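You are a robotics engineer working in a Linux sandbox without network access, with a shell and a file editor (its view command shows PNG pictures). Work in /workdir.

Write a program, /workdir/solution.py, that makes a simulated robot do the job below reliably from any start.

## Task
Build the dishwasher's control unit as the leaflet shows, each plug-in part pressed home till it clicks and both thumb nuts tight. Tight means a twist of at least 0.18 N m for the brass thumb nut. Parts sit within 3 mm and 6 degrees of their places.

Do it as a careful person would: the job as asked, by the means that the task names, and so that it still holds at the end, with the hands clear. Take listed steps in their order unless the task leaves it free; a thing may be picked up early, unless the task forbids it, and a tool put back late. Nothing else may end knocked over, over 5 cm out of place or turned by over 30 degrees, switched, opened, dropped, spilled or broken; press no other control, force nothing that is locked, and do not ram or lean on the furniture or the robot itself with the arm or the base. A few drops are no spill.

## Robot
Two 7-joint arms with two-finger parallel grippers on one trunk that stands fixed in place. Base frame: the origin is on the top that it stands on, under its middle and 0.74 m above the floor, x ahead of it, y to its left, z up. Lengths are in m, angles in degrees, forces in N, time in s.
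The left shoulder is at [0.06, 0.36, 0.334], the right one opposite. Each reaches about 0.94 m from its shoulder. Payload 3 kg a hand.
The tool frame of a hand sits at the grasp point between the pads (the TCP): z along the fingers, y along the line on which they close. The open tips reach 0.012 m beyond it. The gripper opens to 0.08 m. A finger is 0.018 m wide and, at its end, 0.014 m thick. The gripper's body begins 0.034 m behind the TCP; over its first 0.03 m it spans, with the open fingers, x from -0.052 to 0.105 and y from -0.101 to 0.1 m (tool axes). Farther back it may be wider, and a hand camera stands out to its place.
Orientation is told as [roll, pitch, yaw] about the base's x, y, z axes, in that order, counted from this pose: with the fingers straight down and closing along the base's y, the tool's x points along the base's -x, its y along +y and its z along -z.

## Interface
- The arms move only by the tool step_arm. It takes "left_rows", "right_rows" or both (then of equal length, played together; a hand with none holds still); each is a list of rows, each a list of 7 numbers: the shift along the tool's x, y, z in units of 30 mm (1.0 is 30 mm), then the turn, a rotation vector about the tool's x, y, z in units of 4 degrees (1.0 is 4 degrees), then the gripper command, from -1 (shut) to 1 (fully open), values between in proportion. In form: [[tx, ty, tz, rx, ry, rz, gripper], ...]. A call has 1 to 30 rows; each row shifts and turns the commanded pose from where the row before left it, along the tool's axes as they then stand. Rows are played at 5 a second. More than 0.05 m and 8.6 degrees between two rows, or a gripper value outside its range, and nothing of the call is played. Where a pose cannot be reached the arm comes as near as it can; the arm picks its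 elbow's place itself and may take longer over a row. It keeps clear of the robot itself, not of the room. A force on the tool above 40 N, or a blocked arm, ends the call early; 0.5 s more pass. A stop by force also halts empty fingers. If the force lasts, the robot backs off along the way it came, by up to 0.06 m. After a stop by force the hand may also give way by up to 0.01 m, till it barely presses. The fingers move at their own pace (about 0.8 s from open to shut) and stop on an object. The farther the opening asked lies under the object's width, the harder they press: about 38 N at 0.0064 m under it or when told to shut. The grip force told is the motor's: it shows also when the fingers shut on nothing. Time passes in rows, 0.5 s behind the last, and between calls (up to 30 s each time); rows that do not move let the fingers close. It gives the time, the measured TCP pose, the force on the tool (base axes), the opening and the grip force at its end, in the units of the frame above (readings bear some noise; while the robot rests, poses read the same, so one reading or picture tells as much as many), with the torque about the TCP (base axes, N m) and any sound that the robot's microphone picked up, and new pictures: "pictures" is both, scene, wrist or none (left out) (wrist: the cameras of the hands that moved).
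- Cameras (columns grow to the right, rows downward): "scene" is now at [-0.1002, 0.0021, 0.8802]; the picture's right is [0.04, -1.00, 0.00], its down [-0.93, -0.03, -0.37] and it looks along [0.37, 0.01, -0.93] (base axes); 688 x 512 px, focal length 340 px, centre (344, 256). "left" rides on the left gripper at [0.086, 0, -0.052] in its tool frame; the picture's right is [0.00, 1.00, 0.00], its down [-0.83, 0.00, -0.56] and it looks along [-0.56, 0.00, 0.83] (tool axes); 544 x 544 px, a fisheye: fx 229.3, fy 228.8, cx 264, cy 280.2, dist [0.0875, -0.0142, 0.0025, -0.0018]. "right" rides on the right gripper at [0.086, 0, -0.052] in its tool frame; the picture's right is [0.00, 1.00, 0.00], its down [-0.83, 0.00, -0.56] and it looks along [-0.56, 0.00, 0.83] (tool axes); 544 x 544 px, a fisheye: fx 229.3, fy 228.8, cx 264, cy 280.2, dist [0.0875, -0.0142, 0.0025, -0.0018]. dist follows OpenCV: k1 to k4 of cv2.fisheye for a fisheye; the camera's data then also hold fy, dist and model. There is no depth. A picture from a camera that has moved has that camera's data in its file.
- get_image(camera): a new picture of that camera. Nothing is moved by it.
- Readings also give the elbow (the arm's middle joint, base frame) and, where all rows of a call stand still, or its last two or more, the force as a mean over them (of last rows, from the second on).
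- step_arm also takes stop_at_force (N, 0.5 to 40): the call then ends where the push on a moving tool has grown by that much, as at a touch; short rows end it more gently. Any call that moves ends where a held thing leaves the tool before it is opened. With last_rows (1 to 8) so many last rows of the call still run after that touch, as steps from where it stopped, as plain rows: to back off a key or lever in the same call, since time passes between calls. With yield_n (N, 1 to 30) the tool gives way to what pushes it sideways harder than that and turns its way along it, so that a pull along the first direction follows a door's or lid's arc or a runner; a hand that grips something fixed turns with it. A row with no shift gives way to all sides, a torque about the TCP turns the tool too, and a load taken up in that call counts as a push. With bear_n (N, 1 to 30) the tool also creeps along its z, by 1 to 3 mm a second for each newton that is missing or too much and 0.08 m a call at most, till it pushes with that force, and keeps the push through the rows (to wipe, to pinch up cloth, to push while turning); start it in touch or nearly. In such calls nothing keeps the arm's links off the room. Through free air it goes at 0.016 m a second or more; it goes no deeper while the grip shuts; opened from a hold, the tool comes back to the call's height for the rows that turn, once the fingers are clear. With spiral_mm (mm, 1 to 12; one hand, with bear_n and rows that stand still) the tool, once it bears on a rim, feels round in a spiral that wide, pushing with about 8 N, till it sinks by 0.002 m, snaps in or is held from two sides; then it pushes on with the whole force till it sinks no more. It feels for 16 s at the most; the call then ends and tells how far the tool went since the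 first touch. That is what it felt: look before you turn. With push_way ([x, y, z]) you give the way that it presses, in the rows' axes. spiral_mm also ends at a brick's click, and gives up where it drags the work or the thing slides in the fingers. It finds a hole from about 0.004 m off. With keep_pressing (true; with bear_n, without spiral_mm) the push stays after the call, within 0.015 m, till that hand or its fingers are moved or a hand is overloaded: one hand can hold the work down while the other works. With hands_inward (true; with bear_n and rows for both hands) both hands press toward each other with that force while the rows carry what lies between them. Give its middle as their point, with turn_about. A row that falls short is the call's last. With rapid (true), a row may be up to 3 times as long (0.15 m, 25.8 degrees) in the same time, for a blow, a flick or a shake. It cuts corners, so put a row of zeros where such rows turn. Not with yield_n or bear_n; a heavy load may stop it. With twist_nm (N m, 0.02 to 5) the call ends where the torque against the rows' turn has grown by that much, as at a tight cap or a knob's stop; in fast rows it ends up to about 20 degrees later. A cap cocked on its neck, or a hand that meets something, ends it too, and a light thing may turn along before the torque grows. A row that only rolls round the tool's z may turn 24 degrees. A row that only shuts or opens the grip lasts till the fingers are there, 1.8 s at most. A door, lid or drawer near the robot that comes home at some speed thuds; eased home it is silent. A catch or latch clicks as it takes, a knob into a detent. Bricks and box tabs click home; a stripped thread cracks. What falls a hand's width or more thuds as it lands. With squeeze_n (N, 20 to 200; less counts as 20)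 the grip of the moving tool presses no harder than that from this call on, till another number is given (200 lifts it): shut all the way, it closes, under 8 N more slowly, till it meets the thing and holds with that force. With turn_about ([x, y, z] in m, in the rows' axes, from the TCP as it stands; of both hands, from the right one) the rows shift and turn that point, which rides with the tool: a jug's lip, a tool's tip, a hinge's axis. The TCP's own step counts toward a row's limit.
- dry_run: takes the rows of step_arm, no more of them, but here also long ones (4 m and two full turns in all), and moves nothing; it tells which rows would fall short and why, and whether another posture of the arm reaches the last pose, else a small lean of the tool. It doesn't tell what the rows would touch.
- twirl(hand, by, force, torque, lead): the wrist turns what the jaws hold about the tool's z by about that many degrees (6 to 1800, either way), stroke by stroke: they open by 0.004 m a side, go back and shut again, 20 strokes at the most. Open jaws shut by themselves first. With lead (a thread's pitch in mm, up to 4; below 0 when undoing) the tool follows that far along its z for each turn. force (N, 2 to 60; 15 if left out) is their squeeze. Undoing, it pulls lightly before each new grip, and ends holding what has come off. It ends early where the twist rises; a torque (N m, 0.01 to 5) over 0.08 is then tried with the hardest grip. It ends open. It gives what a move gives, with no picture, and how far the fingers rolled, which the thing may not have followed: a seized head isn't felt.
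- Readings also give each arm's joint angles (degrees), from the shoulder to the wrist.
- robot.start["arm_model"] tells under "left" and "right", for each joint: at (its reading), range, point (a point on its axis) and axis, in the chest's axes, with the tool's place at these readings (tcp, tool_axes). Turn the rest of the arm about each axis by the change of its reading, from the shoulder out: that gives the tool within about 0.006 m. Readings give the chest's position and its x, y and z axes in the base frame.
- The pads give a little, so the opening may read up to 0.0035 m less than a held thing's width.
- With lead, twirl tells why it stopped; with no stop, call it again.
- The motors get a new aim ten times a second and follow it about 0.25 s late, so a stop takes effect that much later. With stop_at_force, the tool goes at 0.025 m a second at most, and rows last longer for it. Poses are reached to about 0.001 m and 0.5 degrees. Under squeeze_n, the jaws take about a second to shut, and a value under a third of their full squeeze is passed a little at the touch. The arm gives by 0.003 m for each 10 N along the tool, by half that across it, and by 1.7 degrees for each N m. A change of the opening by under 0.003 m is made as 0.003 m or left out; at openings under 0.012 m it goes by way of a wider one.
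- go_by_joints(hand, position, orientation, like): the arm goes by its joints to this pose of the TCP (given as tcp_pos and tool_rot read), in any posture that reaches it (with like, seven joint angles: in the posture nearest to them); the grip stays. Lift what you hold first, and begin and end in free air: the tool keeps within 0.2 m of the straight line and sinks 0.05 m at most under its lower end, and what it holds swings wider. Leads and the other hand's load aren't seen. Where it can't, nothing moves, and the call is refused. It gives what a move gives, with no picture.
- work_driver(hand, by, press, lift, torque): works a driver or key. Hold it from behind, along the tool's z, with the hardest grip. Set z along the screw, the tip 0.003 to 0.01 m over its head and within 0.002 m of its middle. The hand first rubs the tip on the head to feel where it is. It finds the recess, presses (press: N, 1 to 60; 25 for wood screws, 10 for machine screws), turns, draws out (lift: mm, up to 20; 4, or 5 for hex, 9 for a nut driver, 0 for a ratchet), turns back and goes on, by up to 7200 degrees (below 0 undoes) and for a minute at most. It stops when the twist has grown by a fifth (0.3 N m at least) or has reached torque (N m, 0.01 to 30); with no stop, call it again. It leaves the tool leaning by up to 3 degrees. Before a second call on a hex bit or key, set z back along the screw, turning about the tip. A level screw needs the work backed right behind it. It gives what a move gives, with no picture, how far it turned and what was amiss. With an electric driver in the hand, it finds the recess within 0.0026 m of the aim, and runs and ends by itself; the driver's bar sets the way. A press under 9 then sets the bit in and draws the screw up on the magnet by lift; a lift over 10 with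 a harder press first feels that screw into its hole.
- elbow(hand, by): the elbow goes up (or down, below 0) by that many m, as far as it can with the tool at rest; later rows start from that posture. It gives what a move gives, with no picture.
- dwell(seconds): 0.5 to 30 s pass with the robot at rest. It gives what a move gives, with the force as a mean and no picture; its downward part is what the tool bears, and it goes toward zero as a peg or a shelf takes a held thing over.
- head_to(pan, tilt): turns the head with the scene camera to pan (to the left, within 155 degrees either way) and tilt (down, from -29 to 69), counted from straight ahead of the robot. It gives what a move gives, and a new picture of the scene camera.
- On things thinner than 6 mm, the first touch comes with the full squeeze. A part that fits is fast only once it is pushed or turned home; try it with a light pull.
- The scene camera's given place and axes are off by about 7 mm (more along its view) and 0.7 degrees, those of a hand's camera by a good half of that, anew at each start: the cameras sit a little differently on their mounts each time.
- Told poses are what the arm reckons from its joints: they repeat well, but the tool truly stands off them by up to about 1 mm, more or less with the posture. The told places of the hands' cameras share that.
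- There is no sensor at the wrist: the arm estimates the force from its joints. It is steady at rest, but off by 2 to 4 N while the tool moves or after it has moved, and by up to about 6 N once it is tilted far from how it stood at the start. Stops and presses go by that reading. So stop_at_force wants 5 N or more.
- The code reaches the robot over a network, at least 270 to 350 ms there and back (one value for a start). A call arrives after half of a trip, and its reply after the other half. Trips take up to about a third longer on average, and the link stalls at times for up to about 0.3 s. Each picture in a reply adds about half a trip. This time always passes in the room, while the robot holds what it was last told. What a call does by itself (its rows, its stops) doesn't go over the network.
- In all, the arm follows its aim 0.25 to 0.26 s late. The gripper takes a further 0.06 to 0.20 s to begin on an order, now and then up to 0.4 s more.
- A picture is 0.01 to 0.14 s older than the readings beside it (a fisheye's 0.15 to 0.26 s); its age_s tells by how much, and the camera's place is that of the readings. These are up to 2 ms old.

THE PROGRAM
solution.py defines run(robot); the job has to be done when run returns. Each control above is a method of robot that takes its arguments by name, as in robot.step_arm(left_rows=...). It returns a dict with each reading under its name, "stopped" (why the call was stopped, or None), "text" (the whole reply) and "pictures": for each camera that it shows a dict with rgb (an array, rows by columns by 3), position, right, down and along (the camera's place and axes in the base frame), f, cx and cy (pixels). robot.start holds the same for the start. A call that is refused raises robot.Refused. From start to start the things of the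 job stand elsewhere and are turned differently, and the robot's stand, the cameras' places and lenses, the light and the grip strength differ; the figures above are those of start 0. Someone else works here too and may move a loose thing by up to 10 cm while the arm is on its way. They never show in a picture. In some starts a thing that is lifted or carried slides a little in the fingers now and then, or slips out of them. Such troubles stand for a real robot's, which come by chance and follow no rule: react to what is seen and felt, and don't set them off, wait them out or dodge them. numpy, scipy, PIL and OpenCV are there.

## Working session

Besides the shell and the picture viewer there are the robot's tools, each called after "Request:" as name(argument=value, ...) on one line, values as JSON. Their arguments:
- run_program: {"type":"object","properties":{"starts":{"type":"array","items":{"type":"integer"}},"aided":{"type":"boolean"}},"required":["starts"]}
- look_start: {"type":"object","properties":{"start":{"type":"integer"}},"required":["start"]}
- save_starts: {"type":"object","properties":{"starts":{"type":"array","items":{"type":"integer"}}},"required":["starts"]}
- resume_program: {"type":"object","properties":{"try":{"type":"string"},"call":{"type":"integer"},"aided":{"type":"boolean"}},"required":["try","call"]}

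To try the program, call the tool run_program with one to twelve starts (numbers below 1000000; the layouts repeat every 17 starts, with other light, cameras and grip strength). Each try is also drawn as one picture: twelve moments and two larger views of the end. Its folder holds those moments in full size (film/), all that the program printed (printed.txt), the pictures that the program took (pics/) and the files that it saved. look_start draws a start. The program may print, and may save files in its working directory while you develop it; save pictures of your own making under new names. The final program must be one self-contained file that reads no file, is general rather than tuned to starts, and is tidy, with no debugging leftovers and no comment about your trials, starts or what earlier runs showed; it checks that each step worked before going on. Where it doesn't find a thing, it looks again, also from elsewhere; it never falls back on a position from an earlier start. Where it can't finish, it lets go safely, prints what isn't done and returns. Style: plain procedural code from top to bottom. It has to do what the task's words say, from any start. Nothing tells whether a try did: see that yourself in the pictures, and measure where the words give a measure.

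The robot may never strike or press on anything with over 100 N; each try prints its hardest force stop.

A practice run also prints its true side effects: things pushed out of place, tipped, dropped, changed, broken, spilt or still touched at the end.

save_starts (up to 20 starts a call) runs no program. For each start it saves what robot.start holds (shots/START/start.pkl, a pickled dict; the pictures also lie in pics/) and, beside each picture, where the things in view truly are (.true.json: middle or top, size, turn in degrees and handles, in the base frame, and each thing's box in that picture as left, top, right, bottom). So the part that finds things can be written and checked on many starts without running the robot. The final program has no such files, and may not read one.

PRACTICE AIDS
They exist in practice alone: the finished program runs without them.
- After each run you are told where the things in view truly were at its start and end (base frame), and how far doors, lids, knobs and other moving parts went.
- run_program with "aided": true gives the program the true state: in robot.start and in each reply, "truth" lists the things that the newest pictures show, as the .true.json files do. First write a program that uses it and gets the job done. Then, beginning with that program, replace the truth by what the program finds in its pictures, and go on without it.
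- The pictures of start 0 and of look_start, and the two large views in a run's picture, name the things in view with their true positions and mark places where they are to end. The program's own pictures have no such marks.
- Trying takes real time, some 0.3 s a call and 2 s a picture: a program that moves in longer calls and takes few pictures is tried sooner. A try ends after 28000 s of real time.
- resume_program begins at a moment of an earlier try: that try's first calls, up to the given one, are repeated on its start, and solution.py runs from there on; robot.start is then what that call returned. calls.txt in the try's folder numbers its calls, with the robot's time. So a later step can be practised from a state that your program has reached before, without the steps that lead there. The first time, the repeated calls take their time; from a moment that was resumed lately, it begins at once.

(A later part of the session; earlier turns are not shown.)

```bash
cd /workdir && cat src/55_board.py src/60_parts.py src/62_astray.py
```

```text
# ---------------------------------------------------------------- finding the board and the leaflet

# Bright dots on the board, in mm: its vias, and the four contacts in each socket.
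VIAS = [(13.0, 64.9), (9.4, 58.8), (75.3, 64.5), (57.4, 40.4), (53.9, 25.8), (-64.0, 34.3), (-40.3, 33.7),
        (-28.7, 30.4), (-94.0, 28.4), (-43.2, 20.6), (-19.1, 23.0), (18.1, 23.6), (-47.7, 9.7), (-57.6, 5.7),
        (-96.1, 3.5), (-3.8, 4.8), (57.1, -3.1), (47.8, -7.0), (2.4, -23.1), (39.7, -29.4), (-19.0, -33.1),
        (10.8, -42.5), (3.3, -48.0), (-62.5, -49.5), (46.9, -54.3), (41.5, -57.9), (41.3, -63.0), (44.2, -68.6),
        (97.6, -37.1), (100.0, -50.1), (-74.6, -28.8)]
CONTACTS = {"buzzer": (3.2, 3.4), "capacitor": (4.0, 4.4), "program module": (3.4, 10.8), "small relay": (4.4, 6.9),
            "heater relay": (6.2, 7.9), "yellow fuse": (2.8, 6.8), "red fuse": (2.8, 6.8),
            "blue jumper": (3.2, 5.4), "white jumper": (3.2, 5.4)}
DOTS = np.array([(u, v, BOARD_TOP / MM) for u, v in VIAS + [
    (u + du, v + dv) for kind, (a, b) in CONTACTS.items() for u, v in KINDS[kind]["seats"]
    for du in (-a, a) for dv in (-b, b)]]) * MM
WORK_AREA = ((-0.26, 0.78), (-0.7, 0.7))


def table_grid(area, step, height):
    xs, ys = np.arange(*area[0], step), np.arange(*area[1], step)
    return lattice(xs, ys, [height]).reshape(len(xs), len(ys), 3)


def sharpness(picture, points):
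    """How much a picture counts at these points: more where it is near and looks down steeply."""
    way = camera(picture)[0] - points
    return sees(picture, points) * way[..., 2] / norm(way) ** 3


def green_patch(pictures):
    """Where the green circuit board lies, but for a half turn; None if it isn't seen."""
    step = 3 * MM
    grid = table_grid(WORK_AREA, step, BOARD_TOP)
    colours = np.array([sample(picture["light"], project(picture, grid)) for picture in pictures])
    weights = np.array([sharpness(picture, grid) for picture in pictures])
    green = weighted_median(colours[..., 1] - colours[..., ::2].max(-1), weights) * weights.any(0)
    green = np.clip(green - np.median(green[green > -0.1]), 0, 0.3).astype(np.float32)
    middle = grid.reshape(-1, 3)[blur(green, 0.06 / step).argmax()] * [1, 1, 0]
    inside = lattice(np.linspace(-0.111, 0.111, 24), np.linspace(-0.076, 0.076, 18), [0])
    border = inside[(abs(inside[:, :2]) > [0.11, 0.075]).any(1)]

    def contrast(spots):
        inner, outer = (sample(green, (spread(spots, border * scale) - grid[0, 0])[..., 1::-1] / step)
                        for scale in ([1, 1, 1], [1.07, 1.11, 1]))
        return (inner - outer).mean(1)

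    spots = middle + lattice(np.arange(-0.04, 0.041, 0.005), np.arange(-0.04, 0.041, 0.005), np.arange(0, 180, 3.0))
    spot, score = best_of(contrast, spots[contrast(spots).argmax()], [0.003, 0.003, 1.5], 2)
    return spot if score > 0.07 else None


def find_dots(picture, spot, reach, slack):
    """Matches the board's dots, first as a whole within reach, then each within slack.

    Gives how well they match, which of them were found, and their pixels."""
    step = 0.4 * MM
    grid = table_grid([(-size - 2 * reach - slack, size + 2 * reach + slack) for size in (0.105, 0.075)], step, BOARD_TOP)
    places = spread(spot[None], grid.reshape(-1, 3)).reshape(grid.shape)
    flat = sample(picture["light"], project(picture, places))[..., 0]
    bright = blur(flat, 2.2) - blur(flat, 4.0)
    capped = np.clip(bright, -0.05, 0.08)
    dots = spread(spot[None], DOTS)[0]
    shown = np.flatnonzero(sees(picture, dots) & ~hidden(camera(picture)[0], dots, opaque_parts()))
    far, near, warps = round(reach / step), round(slack / step) + 1, int(reach / 0.003)
    best, cells = -np.inf, None
    for stretch, twist in 0.012 * lattice(*[np.arange(-warps, warps + 1)] * 2):
        warped = DOTS[shown, :2] @ [[1 + stretch, twist], [-twist, 1 + stretch]]
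        centres = np.round((warped - grid[0, 0, :2]) / step).astype(int)
        votes = sum((capped[i - far:i + far + 1, j - far:j + far + 1] for i, j in centres), np.zeros((1, 1)))
        if votes.max() > best:
            best, cells = votes.max(), centres + np.unravel_index(votes.argmax(), votes.shape) - far
    found, points = [], []
    for k, (a, b) in zip(shown, cells):
        w = bright[a - near:a + near + 1, b - near:b + near + 1]
        i, j = np.unravel_index(w.argmax(), w.shape)
        if 0 < min(i, j) and max(i, j) < 2 * near and w[i, j] > 0.03:
            fine = [(v[0] - v[2]) / (2 * (v[0] + v[2] - 2 * v[1]) - 1e-9)
                    for v in (w[i - 1:i + 2, j], w[i, j - 1:j + 2])]
            found.append(k)
            points.append(grid[a + i - near, b + j - near] + np.r_[fine, 0] * step)
    return best, np.array(found, int), project(picture, spread(spot[None], np.reshape(points, (-1, 3)))[0])


def right_way_round(pictures, spot):
    return max((spot, spot + [0, 0, 180]), key=lambda s: sum(find_dots(p, s, 0.016, 0.001)[0] for p in pictures))


def calibrate(pictures, spot):
    """Finds together where the board lies and how both cameras sit. Tells whether the dots agree."""
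    spot = right_way_round(pictures[::2], spot)
    x = np.r_[world["mount"]["left"], world["mount"]["right"], spot / [MM, MM, 1]]
    for reach, slack, scale in ((0.018, 0.002, 1.0), (0.006, 0.002, 0.6), (0.002, 0.0012, 0.4)):
        matches = [find_dots(picture, spot, reach, slack)[1:] for picture in pictures]

        def misses(x):
            dots = spread(x[None, 12:] * [MM, MM, 1], DOTS)[0]
            return np.concatenate([(project(p, dots[k], x[6 * HANDS.index(p["hand"]):][:6]) - pixels).ravel()
                                   for p, (k, pixels) in zip(pictures, matches)] + [x[:12] * 0.05])

        fit = least_squares(misses, x, loss="cauchy", f_scale=scale, max_nfev=30)
        x, spot = fit.x, fit.x[12:] * [MM, MM, 1]
        world["mount"] = {"left": x[:6], "right": x[6:12]}
    world["board"] = spot
    return np.mean(abs(fit.fun) < 1) > 0.7 and len(fit.fun) > 40 * len(pictures)


def locate_board(picture, spot, reach=0.005):
    """The board's spot as this one picture shows it near the given one, or None."""
    fewest, yaw = 6 if reach < 0.006 else 10, spot[2]
    for slack in (0.002, 0.0012):
        _, k, pixels = find_dots(picture, spot, reach, slack)
        if len(k) < fewest:
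            return None

        def misses(x):
            return np.r_[(project(picture, spread(x[None] * [MM, MM, 1], DOTS[k])[0]) - pixels).ravel(), x[2] - yaw]

        fit = least_squares(misses, spot / [MM, MM, 1], loss="cauchy", f_scale=0.7)
        spot, reach = fit.x * [MM, MM, 1], 0.001
    good = (norm(fit.fun[:-1].reshape(-1, 2)) < 1.3).sum()
    return spot if good >= max(fewest, 0.55 * len(k)) else None


def find_leaflet(pictures):
    """Where the leaflet stands: its white margin has to be brighter than what lies just outside."""
    length, width = LEAFLET_SIZE
    along, across = np.linspace(0.08, 0.92, 7), np.linspace(-0.44, 0.44, 8)

    def outline(gap):
        flat = [(a * length, s * (width / 2 + gap)) for a in along for s in (-1, 1)]
        flat += [(x, a * width) for a in across for x in (-gap, length + gap)]
        return np.c_[flat, np.zeros(len(flat))] @ turn(1, -LEAFLET_SLOPE).T

    def contrast(spots, gap):
        inner, outer, total = spread(spots, outline(-gap)), spread(spots, outline(gap)), 0
        front = apply(turn(2, spots[:, 2]) @ turn(1, -LEAFLET_SLOPE), UP)
        for picture in pictures:
            grey, a, b = picture["light"][..., 1], project(picture, inner), project(picture, outer)
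            facing = np.einsum("ni,ni->n", camera(picture)[0] - spots * [1, 1, 0], front) > 0.05
            rise = np.clip(sample(grey, a) - sample(grey, b), -0.4, 0.4)
            total = total + facing * (rise * sample(open_view(picture), a) * sample(open_view(picture), b)).sum(1)
        return total

    ranges, bearings, yaws = lattice(np.arange(0.3, 0.7, 0.014), np.arange(-70, 70, 1.8), np.arange(-45, 46, 4.5)).T
    spots = np.c_[ranges * np.cos(np.radians(bearings)), ranges * np.sin(np.radians(bearings)), bearings + yaws]
    rough = [best_of(lambda s: contrast(s, 0.007), spot, [0.006, 0.006, 2], 2)
             for spot in spots[np.argsort(-contrast(spots, 0.016))[:12]]]
    spot, score = best_of(lambda s: contrast(s, 0.003), max(rough, key=lambda r: r[1])[0], [0.002, 0.002, 0.5], 2)
    return spot if score > 15 else None


# ---------------------------------------------------------------- finding the parts

# The ways a part can rest, by which of its axes is upright.
RESTS = {"standing": EYE, "lying": turn(1, 90), "on edge": turn(0, 90)}
SPLIT = np.array([[1, -1, 0], [0, -1, 1], [1 / 3, 1 / 3, 1 / 3]]).T


def outline(kind, eyes):
    """Short stretches of a body's edges in its own frame, as seen from each eye.

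    Gives their middles, their half lengths as vectors and whether they are in sight."""
    half = size_of(kind) / 2
    if KINDS[kind]["round"]:
        bearing = np.arctan2(eyes[:, 1:2], eyes[:, :1])
        grazing = np.arccos(np.minimum(half[0] / np.maximum(norm(eyes[:, :2]), 1e-6), 1))[:, None]
        rim, side = np.tile(np.arange(12) * np.pi / 6, 2), np.repeat([-1, 1], 3)
        angle = bearing + np.c_[np.broadcast_to(rim, (len(eyes), 24)), side * grazing]
        level = np.r_[np.repeat([-1, 1], 12), np.tile([-2 / 3, 0, 2 / 3], 2)]
        radial = np.stack([np.cos(angle), np.sin(angle), 0 * angle], -1)
        stretch = np.cross(UP, radial) * half[0] * np.pi / 12
        stretch[:, 24:] = UP * half[2] / 3
        shown = (level[:24] * eyes[:, 2:] > half[2]) | (np.cos(rim) > np.cos(grazing))
        return radial * half[0] + level[:, None] * half[2] * UP, stretch, np.c_[shown, np.tile(grazing > 0, 6)]
    edges = [(np.roll([t, a, b], i), EYE[i]) for i in range(3) for a in (-1, 1) for b in (-1, 1) for t in (-0.6, 0, 0.6)]
    middles, ways = np.array(edges).transpose(1, 0, 2)
    shown = ((middles * eyes[:, None] > half) & (abs(middles) == 1)).any(-1)
    return middles * half, ways * half * 0.3, shown


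def edge_evidence(kind, p, R, picture, blur_px=1.0):
    """For each pose: how strongly the picture shows the part's edges, summed and as a mean."""
    eye = camera(picture)[0]
    middles, stretches, shown = outline(kind, np.einsum("nji,nj->ni", R, eye - p))
    keep = shown.any(0)
    middles = p[:, None] + middles[..., keep, :] @ R.transpose(0, 2, 1)
    centre = project(picture, middles)
    along = project(picture, middles + stretches[..., keep, :] @ R.transpose(0, 2, 1)) - centre
    length = norm(along) + 1e-6
    across = along[..., ::-1] * [blur_px, -blur_px] / length[..., None]
    rise = sum(sample(picture["light"], centre + t * along + across) - sample(picture["light"], centre + t * along - across)
               for t in (-0.5, 0.5)) / 2
    weight = shown[:, keep] * length * sample(open_view(picture), centre)
    total = (np.log1p(norm(rise) / 0.12) * weight).sum(1)
    return total, weight.sum(1)


def tint(picture, p, R, half):
    """The colour of what fills this box, against the table round it (log of the ratio)."""
    inside = p + (lattice(*[[-0.6, 0, 0.6]] * 3) * half) @ R.T
    ring = p * [1, 1, 0] + apply(turn(2, np.arange(0, 360, 9)), [norm(half) + 0.016, 0, 0])
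    inside, ring = inside[sees(picture, inside)], ring[sees(picture, ring)]
    if len(inside) < 14 or len(ring) < 10:
        return None
    body, table = (sample(picture["light"], project(picture, points)) for points in (inside, ring))
    return np.median(body @ SPLIT, 0) - np.median(table @ SPLIT, 0)


def edge_map(pictures, grid):
    """Sharp edges on which the pictures agree in this level, as vectors of twice their angle."""
    total, weights = 0, 0
    for picture in pictures:
        flat = sample(picture["light"], project(picture, grid))
        fine = blur(flat, 0.7) - blur(flat, 3)
        gx, gy = (cv2.Sobel(fine, -1, *way, scale=1 / 8) for way in ((0, 1), (1, 0)))
        xx, xy, yy = (np.einsum("ijk,ijk->ij", a, b) for a, b in ((gx, gx), (gx, gy), (gy, gy)))
        weight = cv2.resize(sharpness(picture, grid[::3, ::3]), xx.shape[::-1])
        total, weights = total + np.dstack([xx - yy, 2 * xy]) * (weight / (xx + yy + 0.03 ** 2))[..., None], weights + weight
    return (total / (weights[..., None] + 1.5)).astype(np.float32)


def likely_spots(kind, rest, pictures, area, maps):
    """The spots where the outline of the part's upper face shows best, each with how well."""
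    step = 2 * MM
    half = abs(RESTS[rest]) @ size_of(kind) / 2
    upright_round = KINDS[kind]["round"] and rest == "standing"
    level = round(half[2] * (1 if KINDS[kind]["round"] and not upright_round else 2) / 0.007) * 0.007
    grid = table_grid(area, step, level)
    if level not in maps:
        maps[level] = edge_map(pictures, grid)
    edges = maps[level]
    angles = np.repeat([0, 90, 180, 270], 4) + np.tile([-33, -11, 11, 33], 4)
    rim = apply(turn(2, angles), [1, 0, 0])
    if not upright_round:
        angles, rim = np.repeat([0, 90, 180, 270], 4), rim / abs(rim).max(1)[:, None]
    best, yaws = np.zeros(edges.shape[:2], np.float32), np.zeros(edges.shape[:2])
    for yaw in [0] if upright_round else range(0, 180, 12):
        sides = np.zeros((4,) + best.shape, np.float32)
        for k, (point, angle) in enumerate(zip(rim * half @ turn(2, yaw).T / step, np.radians(2 * (angles + yaw)))):
            across = edges @ np.float32([np.cos(angle), np.sin(angle)])
            sides[k // 4] += cv2.warpAffine(across, np.array([[1, 0, -point[1]], [0, 1, -point[0]]]), best.shape[::-1])
        score = np.sqrt(np.maximum(sides / 4, 0)).mean(0) ** 2
        yaws[score > best], best = yaw, np.maximum(best, score)
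    peaks = (best == cv2.dilate(best, np.ones((11, 11)))) & (best > 0.08)
    spots = np.c_[grid[peaks][:, :2], yaws[peaks], best[peaks]][np.argsort(-best[peaks])]
    return spots[distances(np.c_[spots[:, :2], 0 * spots[:, 0]] + 0.005 * UP, np.r_[STAND, furnishings()]).min(1) > 0.002]


def resting(kind, rest, spots):
    """The poses of a part that rests on the table in this way at each spot."""
    height = extent(kind, rest)[2] / 2 + PLATE[2] * (kind == "guard")
    return np.c_[spots[:, :2], np.full(len(spots), height)], turn(2, spots[:, 2]) @ rest


def clearest(pictures, p, count):
    weights = np.array([sharpness(picture, p[None])[0] for picture in pictures])
    return [pictures[i] for i in np.argsort(-weights)[:count] if weights[i] > 0.25 * weights.max()]


def tint_miss(kind, tints):
    """How far colours are from the part's, in units of its usual scatter."""
    usual = np.array(KINDS[kind]["tint"])
    scatter = np.r_[np.full(2, 0.07 + 0.16 * norm(usual[:2])), 0.6 if kind == "buzzer" else 0.35]
    return norm((tints - usual) / scatter)


def colour_miss(kind, p, R, pictures):
    tints = [t for t in (tint(picture, p, R, size_of(kind) / 2) for picture in pictures) if t is not None]
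    return tint_miss(kind, np.median(tints, 0)) if tints else 9.0


def fit_spot(kind, rest, spot, pictures, reach=0.003):
    """Shifts and turns a resting part till its edges fit best. Gives the spot and their mean strength."""
    def strength(spots, blur_px=1.0):
        sums, lengths = np.sum([edge_evidence(kind, *resting(kind, rest, spots), picture, blur_px)
                                for picture in pictures], 0)
        return sums / (lengths + 5)

    turning = 0 if KINDS[kind]["round"] and abs(rest[2, 2]) > 0.5 else 1
    shifts = np.arange(-reach, reach + 1e-6, 0.0015)
    spots = spot + lattice(shifts, shifts, np.arange(-8, 9, 4) if turning else [0])
    return best_of(strength, spots[strength(spots, 1.6).argmax()], [0.0006, 0.0006, 2 * turning], 3)


def top_evidence(kind, p, R, picture, others):
    """How well the picture shows the place of the part's top, and how much it looks like the top (0 to 1)."""
    mark, half = KINDS[kind]["mark"], size_of(kind) / 2
    rows = np.linspace(-0.4, 0.4, 5) * half[0] * (not mark["proud"] and not KINDS[kind]["round"])
    on, left, right = (p + lattice(rows, np.multiply(places, MM), [half[2] + mark["proud"] * MM]) @ R.T for places in (
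        np.r_[mark["on"], np.negative(mark["on"])], mark["off"], np.negative(mark["off"])))
    eye = camera(picture)[0]
    way = eye - on.mean(0)
    quality = (0.7 if mark["proud"] else way @ R[:, 2] / norm(way)) / norm(way)
    body = placed(shape_of(kind)[:1 if mark["proud"] else 0], p, R)
    if not sees(picture, on).all() or hidden(eye, on, np.r_[others, body]).any():
        return 0.0, 0.0
    shifts = np.array([-1, 0, 1])[:, None, None] * MM * R[:, 1]
    on, left, right = (sample(picture["light"], project(picture, points + shifts)).mean(1) @ mark["gain"]
                       for points in (on, left, right))
    return np.clip((quality - 1.7) / 2, 0, 1), mark["base"] + (on - np.maximum(left, right)).max()


def spot_of(part):
    """A part's pose as a spot on the table and the way it rests there."""
    return np.r_[part["p"][:2], 0], part["R"]


def sightings(kinds, rests, pictures, area):
    """Where parts of these kinds seem to be, the best first, as (merit, kind, p, R)."""
    found, maps = [], {}
    for kind in kinds:
        for rest in rests(kind):
            for *spot, match in likely_spots(kind, rest, pictures, area, maps)[:90 if kind == "capacitor" else 20]:
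                (p,), (R,) = resting(kind, RESTS[rest], np.array([spot]))
                best = clearest(pictures, p, 6)
                miss = colour_miss(kind, p, R, best)
                if miss < 3.5 and match + 0.1 * (kind == "capacitor") > 0.2 + 0.04 * miss:
                    spot, strength = fit_spot(kind, RESTS[rest], np.array(spot), best[:4], 0.0045)
                    (p,), (R,) = resting(kind, RESTS[rest], spot[None])
                    found.append((match + 0.4 * strength - 0.1 * miss + 0.2 * (kind == "capacitor"), kind, p, R))
    return sorted((f for f in found if f[0] > 0.8), key=lambda f: -f[0])


def adopt(found, since):
    """Gives the sightings to the parts that are missing, unless something else is known to be there."""
    for merit, kind, p, R in found:
        part = next((part for part in world["parts"] if part["kind"] == kind and part["state"] == "missing"), None)
        if part is not None and clearance(placed(shape_of(kind, 0), p, R), np.r_[part_solids(), furnishings()]) > -0.007:
            part.update(state="loose", p=p, R=R, margin=3.0, top_known=KINDS[kind]["mark"] is None, since=since,
                        sought=False, fell=False)
            part.setdefault("home", p)
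            note("found", kind, p, R[:, 2].round(1), round(merit, 2))


def read_top(part, pictures):
    """Settles which way the part's top points, as far as the pictures tell.

    Gives the possible poses, the likeliest first."""
    kind, (spot, rest) = part["kind"], spot_of(part)
    near = [picture for picture in pictures if norm(camera(picture)[0] - part["p"]) < 0.3]
    near = clearest(near, part["p"], 6) if near else []
    others, options = np.r_[part_solids(part), furnishings()], []
    for quarter in (0,) if KINDS[kind]["round"] else (0, 90):
        fitted, strength = fit_spot(kind, rest, spot + [0, 0, quarter], near or clearest(pictures, part["p"], 4))
        alone = [resting(kind, rest, fit_spot(kind, rest, fitted, [picture], 0.0015)[0][None]) for picture in near]
        (p,), (R,) = resting(kind, rest, fitted[None])
        for flip in (EYE, turn(1, 180)):
            seen, likeness = np.reshape([top_evidence(kind, q[0], S[0] @ flip, picture, others)
                                         for picture, (q, S) in zip(near, alone)], (-1, 2)).T
            marked = seen @ (likeness.clip(0, 1) - 0.5)
            options.append(dict(score=2.5 * strength + marked, marked=marked, seen=seen.sum(), p=p, R=R @ flip))
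    options.sort(key=lambda option: -option["score"])
    best, second = options[:2]
    part.update(p=best["p"], R=best["R"], top_known=best["marked"] > 0.3 and best["score"] - second["score"] > 0.35)
    return options


# ---------------------------------------------------------------- finding a part that fell on the board

CHANGE_STEP = 1.0 * MM
CHANGE_GRID = table_grid(((-0.25, 0.25), (-0.2, 0.2)), CHANGE_STEP, RIM_TOP)


def change_map(kind, old, new):
    """Where a picture shows something of this kind's colour that the old one of the bare board didn't.

    Gives that (0 to 1) and whether it can be told, as an image in the level of the sockets' rims."""
    views, known = [], 1
    for picture, board, parts in ((old, *world["at_first"]), (new, world["board"], opaque_parts())):
        places = spread(board[None], CHANGE_GRID.reshape(-1, 3)).reshape(CHANGE_GRID.shape)
        views.append(blur(sample(picture["light"], project(picture, places)), 1.0) @ SPLIT.astype(np.float32))
        coarse = places[1::2, 1::2]
        free = ~hidden(camera(picture)[0], coarse.reshape(-1, 3), parts + 0.002 * np.eye(16)[15])
        free = free.reshape(coarse.shape[:2]) & sees(picture, coarse)
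        known = known * cv2.resize(free.astype(np.float32), places.shape[1::-1])
    before, after = views
    before += np.median((after - before)[known > 0.5], 0)
    change = np.min([norm((after - np.roll(before, shift, (0, 1))) * [1, 1, 0.6])
                     for shift in lattice([-1, 0, 1], [-1, 0, 1])], 0)
    table = (known > 0.5) & (abs(CHANGE_GRID[..., :2]) > [0.15, 0.09]).any(-1)
    alike = np.exp(-tint_miss(kind, after - np.median(after[table], 0)) ** 2 / 18)
    return np.dstack([np.clip(change / 0.15 - 0.5, 0, 1) * alike * known, known]).astype(np.float32)


def newness(changes, points):
    """How far the pictures agree that something new is at these points."""
    p, R = flat_pose(world["board"])
    total = 0
    for picture, change in changes:
        eye = camera(picture)[0]
        level = eye + (points - eye) * (eye[2] - RIM_TOP) / np.maximum(eye[2] - points[..., 2:], 0.02)
        total = total + sample(change, ((level - p) @ R - CHANGE_GRID[0, 0])[..., 1::-1] / CHANGE_STEP)
    return total[..., 0] / (total[..., 1] + 1)


def stray_pose(kind, changes):
    """The pose of a part that lies anyhow on or against the board, and how well it fits the pictures."""
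    inside = lattice(*[[-0.36, 0, 0.36]] * 3) * size_of(kind) * (0.8 if KINDS[kind]["round"] else 1)
    places = on_board(lattice(np.arange(-0.17, 0.17, 0.004), np.arange(-0.115, 0.115, 0.004), np.arange(0.01, 0.11, 0.004)))
    places = places[np.argsort(-newness(changes, places))[:3000]]
    ball = lattice(*[[-1, 0, 1]] * 3) * 0.3 * size_of(kind).mean()
    middle = places[newness(changes, places[:, None] + ball).mean(1).argmax()]
    pictures = clearest([picture for picture, _ in changes], middle, 7)
    others = np.r_[TABLE, part_solids(), placed(BOARD[[0, 2, 3]], *flat_pose(world["board"]))]

    def merit(p, R, blur_px):
        sums, lengths = np.sum([edge_evidence(kind, p, R, picture, blur_px) for picture in pictures], 0)
        points = p[:, None] + inside @ R.transpose(0, 2, 1)
        sunk = np.maximum(-distances(points.reshape(-1, 3), others + 0.002 * np.eye(16)[15]).min(1), 0)
        return sums / (lengths + 5) + 2 * newness(changes, points).mean(1) - 800 * sunk.reshape(len(p), -1).mean(1)

    random, best = np.random.default_rng(1), []
    p, R = middle + random.normal(size=(6000, 3)) * 0.004, Rotation.random(6000, random_state=1).as_matrix()
    p[:1500], R[:1500] = p[:1500], turn(2, random.uniform(0, 360, 1500)) @ np.tile(list(RESTS.values()), (500, 1, 1))
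    for spread_, kept, blur_px in ((1, 60, 2.5), (0.6, 30, 2), (0.4, 20, 1.5), (0.25, 10, 1), (0.12, 5, 1), (0, 1, 1)):
        merits = merit(p, R, blur_px)
        best = np.argsort(-merits)[:kept]
        noise = random.normal(size=(2, 2400, 3)) * spread_ * (np.arange(2400) >= kept)[:, None]
        p, R = np.resize(p[best], (2400, 3)) + 0.003 * noise[0], spin(10 * noise[1]) @ np.resize(R[best], (2400, 3, 3))
    return p[0], R[0], merits.max(), newness(changes, p[0] + inside @ R[0].T).mean()
```

```bash
cd /workdir && cat src/65_looking.py src/70_planning.py
```

```text
# ---------------------------------------------------------------- looking round and keeping track

# For the left camera, mirrored for the right: the place looked at (x, y), the yaw and the dip of the view.
SURVEY = ((0.52, 0.42, 0, 80), (0.56, 0.14, 0, 75), (0.36, 0.02, -90, 85), (0.3, 0.25, -45, 88),
          (0.13, 0.08, -110, 85), (-0.02, 0.14, -110, 80), (0.27, 0.47, 60, 85))
# Distance, dip and yaw of the views of the board that show how a camera sits.
BOARD_VIEWS = ((0.26, 85, -45), (0.19, 62, -130), (0.19, 62, -45), (0.19, 62, 40), (0.2, 88, 0))
SIDE = {"left": 1, "right": -1}
NEARBY_YAWS = np.array([0, -15, 15, -30, 30])
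ALL_YAWS = np.arange(0, 360, 30)
AS_DELIVERED = {kind: ["standing"] if kind in ("buzzer", "heater relay", "spacer", "guard", "thumb nut") else ["lying"]
                for kind in KINDS}


def any_rest(kind):
    return ["standing"] if kind == "guard" else list(RESTS)[:2 if KINDS[kind]["round"] else 3]


def loose_parts():
    return [part for part in world["parts"] if part["state"] == "loose"]


def missing_parts():
    return [part for part in world["parts"] if part["state"] == "missing"]


def pictures_since(number):
    return [picture for picture in world["pictures"] if picture["number"] >= number]


def in_plain_sight(part, picture):
    corners = part["p"] + (lattice(*[[-0.4, 0.4]] * 3) * size_of(part["kind"])) @ part["R"].T
    others = np.r_[part_solids(part), furnishings(), loads()]
    return sees(picture, corners).all() and not hidden(camera(picture)[0], corners, others).any()


def look(hand):
    """Takes a picture, and marks the parts as missing that it should show but doesn't."""
    picture = take_picture(hand)
    picture["number"] = world["taken"]
    world.update(taken=world["taken"] + 1, pictures=world["pictures"][-29:] + [picture])
    for part in loose_parts():
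        if norm(camera(picture)[0] - part["p"]) < 0.33 and in_plain_sight(part, picture):
            spot, rest = spot_of(part)
            if fit_spot(part["kind"], rest, spot, [picture])[1] < 0.8:
                part["state"] = "missing"
                note("gone", part["kind"], part["p"])
    return picture


def look_at(target, ranges, dips, yaws, hands=HANDS):
    """Takes a camera to where it sees the target, and gives its picture; None if there is no such place."""
    for hand, q in viewpoint(target, ranges, dips, yaws, hands)[:8]:
        if travel(hand, q):
            return look(hand)
    return None


def survey(shift=0.0):
    """Pictures of the whole table from above."""
    first = world["taken"]
    for hand in sorted(HANDS, key=lambda hand: hand != world["active"]):
        for x, y, yaw, dip in SURVEY:
            look_at(np.array([x + shift, SIDE[hand] * (y + shift), 0]), (0.4, 0.43, 0.46), (dip, dip - 10),
                    SIDE[hand] * (yaw + NEARBY_YAWS), (hand,))
    return pictures_since(first)


def look_around(centre, distance, hands=HANDS):
    """Pictures of one place from above and from three sides."""
    first = world["taken"]
    for yaw in (-100, 0, 100):
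        look_at(centre * [1, 1, 0], (distance, distance + 0.05), (72, 85, 60), yaw + 1.5 * NEARBY_YAWS, hands)
    return pictures_since(first)


def set_board(spot):
    """Notes where the board lies, and with it the parts on it."""
    (p0, R0), (p1, R1) = flat_pose(world["board"]), flat_pose(spot)
    for part in world["parts"]:
        if part["state"] == "fitted":
            part.update(p=p1 + R1 @ R0.T @ (part["p"] - p0), R=R1 @ R0.T @ part["R"])
    world["board"] = spot


def find_board_again(hands=HANDS):
    for distance in (0.28, 0.36):
        pictures = look_around(on_board([0, 0, 0]), distance, hands)
        patch = green_patch(pictures) if pictures else None
        if patch is not None:
            patch[2] = world["board"][2] + (patch[2] - world["board"][2] + 90) % 180 - 90
        for start in [world["board"]] + ([] if patch is None else [patch, patch + [0, 0, 180]]):
            for picture in pictures:
                spot = locate_board(picture, start, 0.012)
                if spot is not None:
                    set_board(spot)
                    return True
    return False


def take_stock():
    """Finds the leaflet, the board and the parts, and how the cameras sit. Tells whether it can go on."""
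    for shift in (0, 0.04, -0.04):
        first = world["taken"]
        world["leaflet"] = None
        pictures = survey(shift)
        leaflet = find_leaflet(pictures)
        world.update(leaflet=leaflet, board=np.zeros(3))
        board = None if leaflet is None else green_patch(pictures)
        if board is None:
            continue
        world["board"] = board
        for hand in sorted(HANDS, key=lambda hand: hand != world["active"]):
            for distance, dip, yaw in BOARD_VIEWS:
                look_at(on_board([0, 0, BOARD_TOP]), distance + np.array([0, 0.03, 0.06]),
                        (dip, dip + (10 if dip < 80 else -10)), SIDE[hand] * (yaw + NEARBY_YAWS), (hand,))
        world["bare_board"] = pictures_since(first)[len(pictures):]
        if calibrate(world["bare_board"], board):
            world["leaflet"] = None
            again = find_leaflet(pictures)
            world["leaflet"] = leaflet if again is None else again
            adopt(sightings(KINDS, AS_DELIVERED.get, pictures_since(first), WORK_AREA), first)
            world["at_first"] = world["board"], part_solids()
            return True
    return False


def search_table(part, distance):
    """Looks on the table round the place where a missing part was."""
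    first = world["taken"]
    pictures = look_around(part["p"], distance)
    area = [(x - 0.6 * distance - 0.03, x + 0.6 * distance + 0.03) for x in part["p"][:2]]
    if pictures:
        adopt(sightings({other["kind"] for other in missing_parts()}, any_rest, pictures, area), first)


def search_board(part):
    """Looks for a missing part on the board, by comparing it with the pictures of the bare board."""
    pairs = []
    for old in sorted(world["bare_board"], key=lambda picture: picture["hand"] != world["active"]):
        hand, q = old["hand"], old["joints"]
        if clearance(whole_arm(hand, q)[5:], surroundings(hand)) > 0.004 and travel(hand, q):
            pairs.append((old, look(hand)))
    if len(pairs) < 3:
        return
    spots = [spot for spot in (locate_board(new, world["board"], 0.012) for _, new in pairs) if spot is not None]
    if spots:
        set_board(np.median(spots, 0))
    p, R, merit, filled = stray_pose(part["kind"], [(new, change_map(part["kind"], old, new)) for old, new in pairs])
    note("stray", part["kind"], p, R[:, 2].round(2), round(merit, 2), round(filled, 2), [new["number"] for _, new in pairs])
    if filled > 0.25:
        part.update(state="astray", p=p, R=R, margin=2.0)


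def find_missing(kind=None):
    """Looks for the missing parts near where they were, and everywhere while one of this kind is needed."""
    for part in missing_parts():
        if part["state"] == "missing" and "p" in part and (not part.get("sought") or part["kind"] == kind):
            part["sought"] = True
            search_table(part, 0.24)
            if part["state"] == "missing" and part.get("fell"):
                search_board(part)
            if part["state"] == "missing":
                search_table(part, 0.3)
    for shift in (0.03, -0.03):
        if any(kind in (None, part["kind"]) for part in missing_parts()):
            first = world["taken"]
            adopt(sightings({part["kind"] for part in missing_parts()}, any_rest, survey(shift), WORK_AREA), first)


def inspect(part):
    """Looks at a part from more sides till it is clear which way its top points."""
    viewed = []
    for _ in range(5):
        options = read_top(part, pictures_since(part["since"]))
        if part["top_known"] or part["state"] != "loose":
            break
        picture = None
        for option in sorted(options, key=lambda option: option["seen"] > 0.8):
            top = option["R"][:, 2]
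            if picture is None and top[2] > -0.7 and not any(top @ way > 0.7 for way in viewed):
                viewed.append(top)
                dips, yaws = ((65, 80), ALL_YAWS) if top[2] > 0.7 else ((42, 52, 62), heading(-top) + 1.5 * NEARBY_YAWS)
                picture = look_at(part["p"], (0.14, 0.17, 0.21), dips, yaws)
        if picture is None or part["state"] != "loose":
            break
    part["top_known"] = True


# ---------------------------------------------------------------- planning grasps

HOVER = 0.065
TILTS = [0, -12, 12, -24, 24, -33, 40, 55]
PAD = lattice(np.linspace(-8, 8, 9), [0], np.linspace(-5, 11, 9)) * MM


def is_upright(part):
    return part["R"][2, 2] > 0.7 or (KINDS[part["kind"]]["mark"] is None and part["R"][2, 2] < -0.7)


def grips(kind, rest, tipping, straight, count):
    """Ways to hold a part that rests as given, with the fingers closing along y: the best count for each tilt.

    The part is to be tipped about y by that angle before it is set down.
    Gives their costs and the tool's poses from the part's middle."""
    half = extent(kind, rest) / 2
    upright_round = KINDS[kind]["round"] and abs(rest[2, 2]) > 0.7
    if tipping:
        ways = lattice(np.array([-35, -32, -29]) + 90 * (tipping < 0), np.arange(-18, 19, 1.5), np.arange(-6, 30))
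    else:
        ways = lattice([0] if straight else TILTS, [0] if upright_round else np.arange(-10, 11, 5), np.arange(-6, 32, 1.5))
    p, R = np.c_[ways[:, 1], 0 * ways[:, 1], ways[:, 2]] * MM, tool(0, ways[:, 0])
    hand, tipped = hand_solids(2 * half[1]), turn(1, tipping)
    over_table = np.minimum(lowest(placed(hand, p, R)) + half[2],
                            lowest(placed(hand, p @ tipped.T, tipped @ R)) + (abs(tipped) @ half)[2])
    face = half.copy()
    if KINDS[kind]["round"] and abs(rest[1, 2]) < 0.7:
        face[0 if upright_round else 2] = 0.005
    pads = p[:, None] + PAD @ R.transpose(0, 2, 1)
    touching = (abs(pads) <= face + 1e-5).all(-1)
    cover = touching.mean(1) / np.minimum(face[::2] / 0.009, 1).prod()
    middle = (pads * touching[..., None]).sum(1) / np.maximum(touching.sum(1), 1)[:, None]
    cost = 4 * np.maximum(0.8 - cover, 0) + 300 * np.maximum(0.003 - over_table, 0)
    cost += 20 * abs(p[:, 0]) if tipping else 80 * abs(p[:, 0]) + 80 * abs(middle[:, 0]) + abs(ways[:, 0]) / 16
    cost += 3 * (half[2] - p[:, 2])
    good = np.flatnonzero((cover > 0.25) & (over_table > 0.0012))
    good = good[clearance(placed(PALM, p[good], R[good]), placed(shape_of(kind), np.zeros(3), rest)) > 0.003]
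    good = good[np.argsort(cost[good])]
    ranks = np.tril(ways[good, 0] == ways[good, :1]).sum(1)
    good = good[:8] if tipping else good[ranks <= count]
    return cost[good], p[good], R[good]


def askew(kind, rest):
    """By how many degrees the part's faces stand off the pads."""
    along = abs(rest[1])
    return np.degrees(np.arccos(min(1, max(along[2], norm(along[:2]) if KINDS[kind]["round"] else along.max()))))


def crowding(shape, p, R, fixed, wanted):
    """The cost of the hand's standing at each pose, for how near it comes to things."""
    near = fixed[1:][distances(p[::len(p) // 50 + 1], fixed[1:]).min(0) < 0.2]
    gaps = np.concatenate([clearance(placed(shape, p[i:i + 500], R[i:i + 500]), near) for i in range(0, len(p), 500)])
    return 3 * np.maximum(1 - gaps / wanted, 0) ** 2 + 1000 * (gaps < 0)


def stretch(hand, p, R):
    """A rough cost of tool poses, for how near to the shoulder or how far from it the wrist would be."""
    distance = norm(p - WRIST[2] * R[..., 2] - SHOULDER[hand])
    return 25 * np.maximum(0.36 - distance, 0) + 15 * np.maximum(distance - 0.72, 0)


def is_barred(hand, p, R):
    return any(hand == h and norm(p - q) < 0.012 and norm(spin_of(R.T @ S)) < 14 for h, q, S in world["barred"])


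def way_in(hand, p, R, shape, fixed, rise, upward=False):
    """How the tool gets straight down to a pose: the cost, and the posture to start from; or None."""
    best_low = None if is_barred(hand, p, R) else stance(hand, p, R, fixed)
    slants = [UP] if upward else [UP, -R[:, 2], UP - R[:, 0] * [1, 1, 0], UP + R[:, 0] * [1, 1, 0]]
    for extra, way in enumerate(slants if best_low else []):
        line = p + np.linspace(0, rise, 9)[:, None] * way / max(way[2], 0.5)
        gaps = clearance(placed(shape, line, R), fixed[1:])
        if gaps.min() > 0 and gaps[-1] > 0.008:
            low, high = best_low, stance(hand, line[-1], R, fixed, best_low[0])
            if high is None:
                high = stance(hand, line[-1], R, fixed)
                low = high and stance(hand, p, R, fixed, high[0])
            if low:
                return (low[1] + high[1]) / 3 + 0.3 * extra, high[0]
    return None


def closings(part, rough):
    """The ways the fingers can close on a part: how it rests in the grip's frame, and that frame's yaws.

    Only a rough grip may be askew or on a jumper's loop."""
    if KINDS[part["kind"]]["round"] and abs(part["R"][2, 2]) > 0.97:
        return [(turn(0, 180 * (part["R"][2, 2] < 0)), np.arange(0, 360, 15))]
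    level = 2 if KINDS[part["kind"]]["round"] else abs(part["R"][2]).argmin()
    yaws = heading(part["R"][:, level]) + np.arange(0, 360, 15 if rough and part["kind"] != "guard" else 90)
    ways = [(turn(2, -yaw) @ part["R"], np.array([yaw])) for yaw in yaws]
    return [way for way in ways if rough or KINDS[part["kind"]]["mark"] is not LOOP or abs(way[0][1, 2]) < 0.7]


def endings(hand, p, R, cost, shape, fixed, rise):
    """The first few of these poses that the tool can be lowered to, as (cost, index, posture above it)."""
    order = np.argsort(cost + stretch(hand, p, R))[:40]
    ways = ((j, way_in(hand, p[j], R[j], shape, fixed, rise, True)) for j in order if cost[j] < 100)
    return list(itertools.islice(((cost[j] + way[0], j, way[1]) for j, way in ways if way), 10))


def transfers(part, tipping, goals, final, rough=False):
    """Plans for moving a part to one of the goals, the best first.

    goals(rest) gives rows of x, y, z, yaw and cost for the part as it rests in the grip's frame."""
    kind, plans, bound = part["kind"], [], 100
    for rest, yaws in closings(part, rough):
        width, ending = extent(kind, rest)[1], turn(1, tipping) @ rest
        width += 0.016 * abs(rest[1, 2]) * (KINDS[kind]["mark"] is LOOP)
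        onto_side = rest[2, 2] < -0.7 and abs(ending[2, 0]) > 0.7
        if tipping and not (is_upright(dict(part, R=ending)) or onto_side):
            continue
        straight = final and (KINDS[kind]["round"] or kind == "guard")
        costs, offsets, tilts = grips(kind, rest, tipping, straight, 10 if rough else 45)
        if not len(costs):
            continue
        costs = costs + askew(kind, rest) / 12
        targets = goals(ending)
        if not len(targets):
            continue
        grip, yaw = lattice(np.arange(len(costs)), np.arange(len(yaws))).T
        p, R = part["p"] + apply(turn(2, yaws[yaw]), offsets[grip]), turn(2, yaws[yaw]) @ tilts[grip]
        turned = turn(2, targets[:, 3]) @ turn(1, tipping)
        end_p, end_R = targets[:, :3] + np.einsum("tij,gj->gti", turned, offsets), turned @ tilts[:, None]
        gaps = np.minimum(width + np.array([0.016, 0.008]), FULL_OPENING)
        letting_go = hand_solids(width + (0.004 if final else 0.01))
        for hand in sorted(HANDS, key=lambda hand: stretch(hand, p, R).min()):
            if stretch(hand, p, R).min() > 3.5 + 2 * (not plans) or stretch(hand, end_p, end_R).min() > 6:
                continue
            fixed = surroundings(hand, skip=part)
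            taking = np.array([crowding(hand_solids(gap), p, R, fixed, 0.008) for gap in gaps]) + [[0], [0.8]]
            guess, room, ends = costs[grip] + taking.min(0) + stretch(hand, p, R), None, {}
            if final:
                room = crowding(letting_go, end_p.reshape(-1, 3), end_R.reshape(-1, 3, 3), fixed, 0.004)
                room = room.reshape(len(costs), -1) + targets[:, 4]
                guess += (room + stretch(hand, end_p, end_R)).min(1)[grip]
            tries = collections.Counter()
            for i in np.argsort(guess):
                if guess[i] > bound or tries.total() > 80:
                    break
                g, gap, attitude = grip[i], gaps[taking[:, i].argmin()], R[i].round(2).tobytes()
                if tries[attitude] == 2:
                    continue
                tries[attitude] += 1
                down = way_in(hand, p[i], R[i], hand_solids(gap), fixed, HOVER)
                if down and g not in ends:
                    cost = room[g] if final else crowding(letting_go, end_p[g], end_R[g], fixed, 0.02) + targets[:, 4]
                    ends[g] = endings(hand, end_p[g], end_R[g], cost, letting_go, fixed, rise_for(kind, final))
                for cost, j, q in ends[g] if down else []:
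                    total = costs[g] + taking[:, i].min() + down[0] + cost + abs(q - down[1]).max() / 250
                    total += 0.3 * (hand != world["active"])
                    bound = min(bound, total - (0.3 if final else 0.6))
                    plans.append(dict(
                        cost=total, hand=hand, width=width, gap=gap, final=final, rough=rough, grasp=(p[i], R[i]), before=down[1],
                        load=(kind, -tilts[g].T @ offsets[g], tilts[g].T @ rest), after=q,
                        goal=(targets[j, :3], turn(2, targets[j, 3]) @ ending)))
    return sorted(plans, key=lambda plan: plan["cost"])


def rise_for(kind, final):
    """How far above its goal a part is brought before it is lowered."""
    on_stud = final and kind in ("spacer", "guard", "thumb nut")
    return STUD_TOP + 0.022 - LEVELS.get(kind, BOARD_TOP) if on_stud else HOVER


def plan_fitting(part, seat):
    kind = part["kind"]
    p, _ = seat_pose(kind, seat)

    def goals(rest):
        yaws = np.arange(0, 360, 15) if KINDS[kind]["round"] else np.array([0, 180]) - heading(rest[:, 0])
        return np.array([[*p, world["board"][2] + yaw, 0] for yaw in yaws])

    return next(iter(transfers(part, 0, goals, True)), None) if is_upright(part) else None


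def free_spots(part, seat):
    """Places between the things on the table with room for a part, each with its cost."""
    corners = on_board(lattice([-0.14, 0.14], [-0.085, 0.085], [0]))
    known = np.r_[corners, [[0, 0, 0]], [other["home"] for other in world["parts"] if "home" in other]]
    hull = cv2.convexHull(known[:, :2].astype(np.float32))
    spots = np.r_[[part["p"] * [1, 1, 0]], table_grid(WORK_AREA, 0.025, 0).reshape(-1, 3)]
    spots = spots[[cv2.pointPolygonTest(hull, (float(x), float(y)), True) > -0.005 for x, y, _ in spots]]
    room = distances(spots + 0.01 * UP, np.r_[STAND, furnishings(), part_solids(part)]).min(1)
    spots, room = spots[room > 0.038], room[room > 0.038]
    cost = 2 * norm(spots - part["p"]) + 2 * norm(spots - corners.mean(0)) + 25 * np.maximum(0.075 - room, 0)
    cost += 15 * np.maximum(0.16 - distances(spots + 0.05 * UP, STAND).min(1), 0)
    above_seat = seat_pose(part["kind"], seat)[0] + 0.08 * UP
    cost += np.min([stretch(hand, spots + 0.08 * UP, DOWNWARD) + stretch(hand, above_seat, DOWNWARD)
                    for hand in HANDS], 0)
    order = np.argsort(cost)[:150]
    return spots[order], cost[order] - cost.min(initial=99)


def table_goals(part, seat):
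    """The function that gives the goals on the table for a part, as transfers takes it."""
    spots, costs = free_spots(part, seat)
    i, yaw = lattice(np.arange(len(spots)), ALL_YAWS).T

    def goals(rest):
        return np.c_[resting(part["kind"], rest, spots[i])[0], yaw, costs[i]]

    return goals


def plan_staging(part, seat, depth):
    """A plan that sets the part down where it can be fitted from, in at most depth such moves.

    Its entry "onward" is the cost of the moves that follow."""
    goals, found = table_goals(part, seat), []
    for tippings in ([0],) if is_upright(part) else ([90, -90], [0])[:depth]:
        plans = sorted((plan for tipping in tippings for plan in transfers(part, tipping, goals, False)),
                       key=lambda plan: plan["cost"])
        tried = []
        for plan in plans:
            p, R = plan["goal"]
            if len(tried) == 5 or any(norm(p - q) < 0.04 and norm(spin_of(R.T @ S)) < 40 for q, S in tried):
                continue
            tried.append((p, R))
            was, part["p"], part["R"] = (part["p"], part["R"]), p, R
            onward = plan_fitting(part, seat) if is_upright(part) else depth > 1 and plan_staging(part, seat, depth - 1)
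            part["p"], part["R"] = was
            if onward:
                found.append(dict(plan, onward=onward["cost"] + onward.get("onward", -2) + 2))
                if onward["cost"] < 3.5 or len(found) == 3:
                    break
        if found and min(plan["cost"] + plan["onward"] for plan in found) < 12:
            break
    return min(found, key=lambda plan: plan["cost"] + plan["onward"], default=None)


def plan_shifting(part, seat):
    """A plan that takes the part, gripped in any way, to another place with room round it."""
    def goals(rest):
        rows = everywhere(rest)
        return rows[norm(rows[:, :2] - part["p"][:2]) > 0.05]

    everywhere = table_goals(part, seat)
    return next(iter(transfers(part, 0, goals, False, True)), None)


def plan_move(part, seat):
    """The next move for a part: to its seat if that goes well enough, else to a better place on the table."""
    direct = plan_fitting(part, seat)
    if direct and direct["cost"] < 4.5:
        return direct
    staged = plan_staging(part, seat, 2)
    if direct and not (staged and staged["onward"] < direct["cost"] - 2):
        return direct
    return staged or plan_shifting(part, seat)
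```

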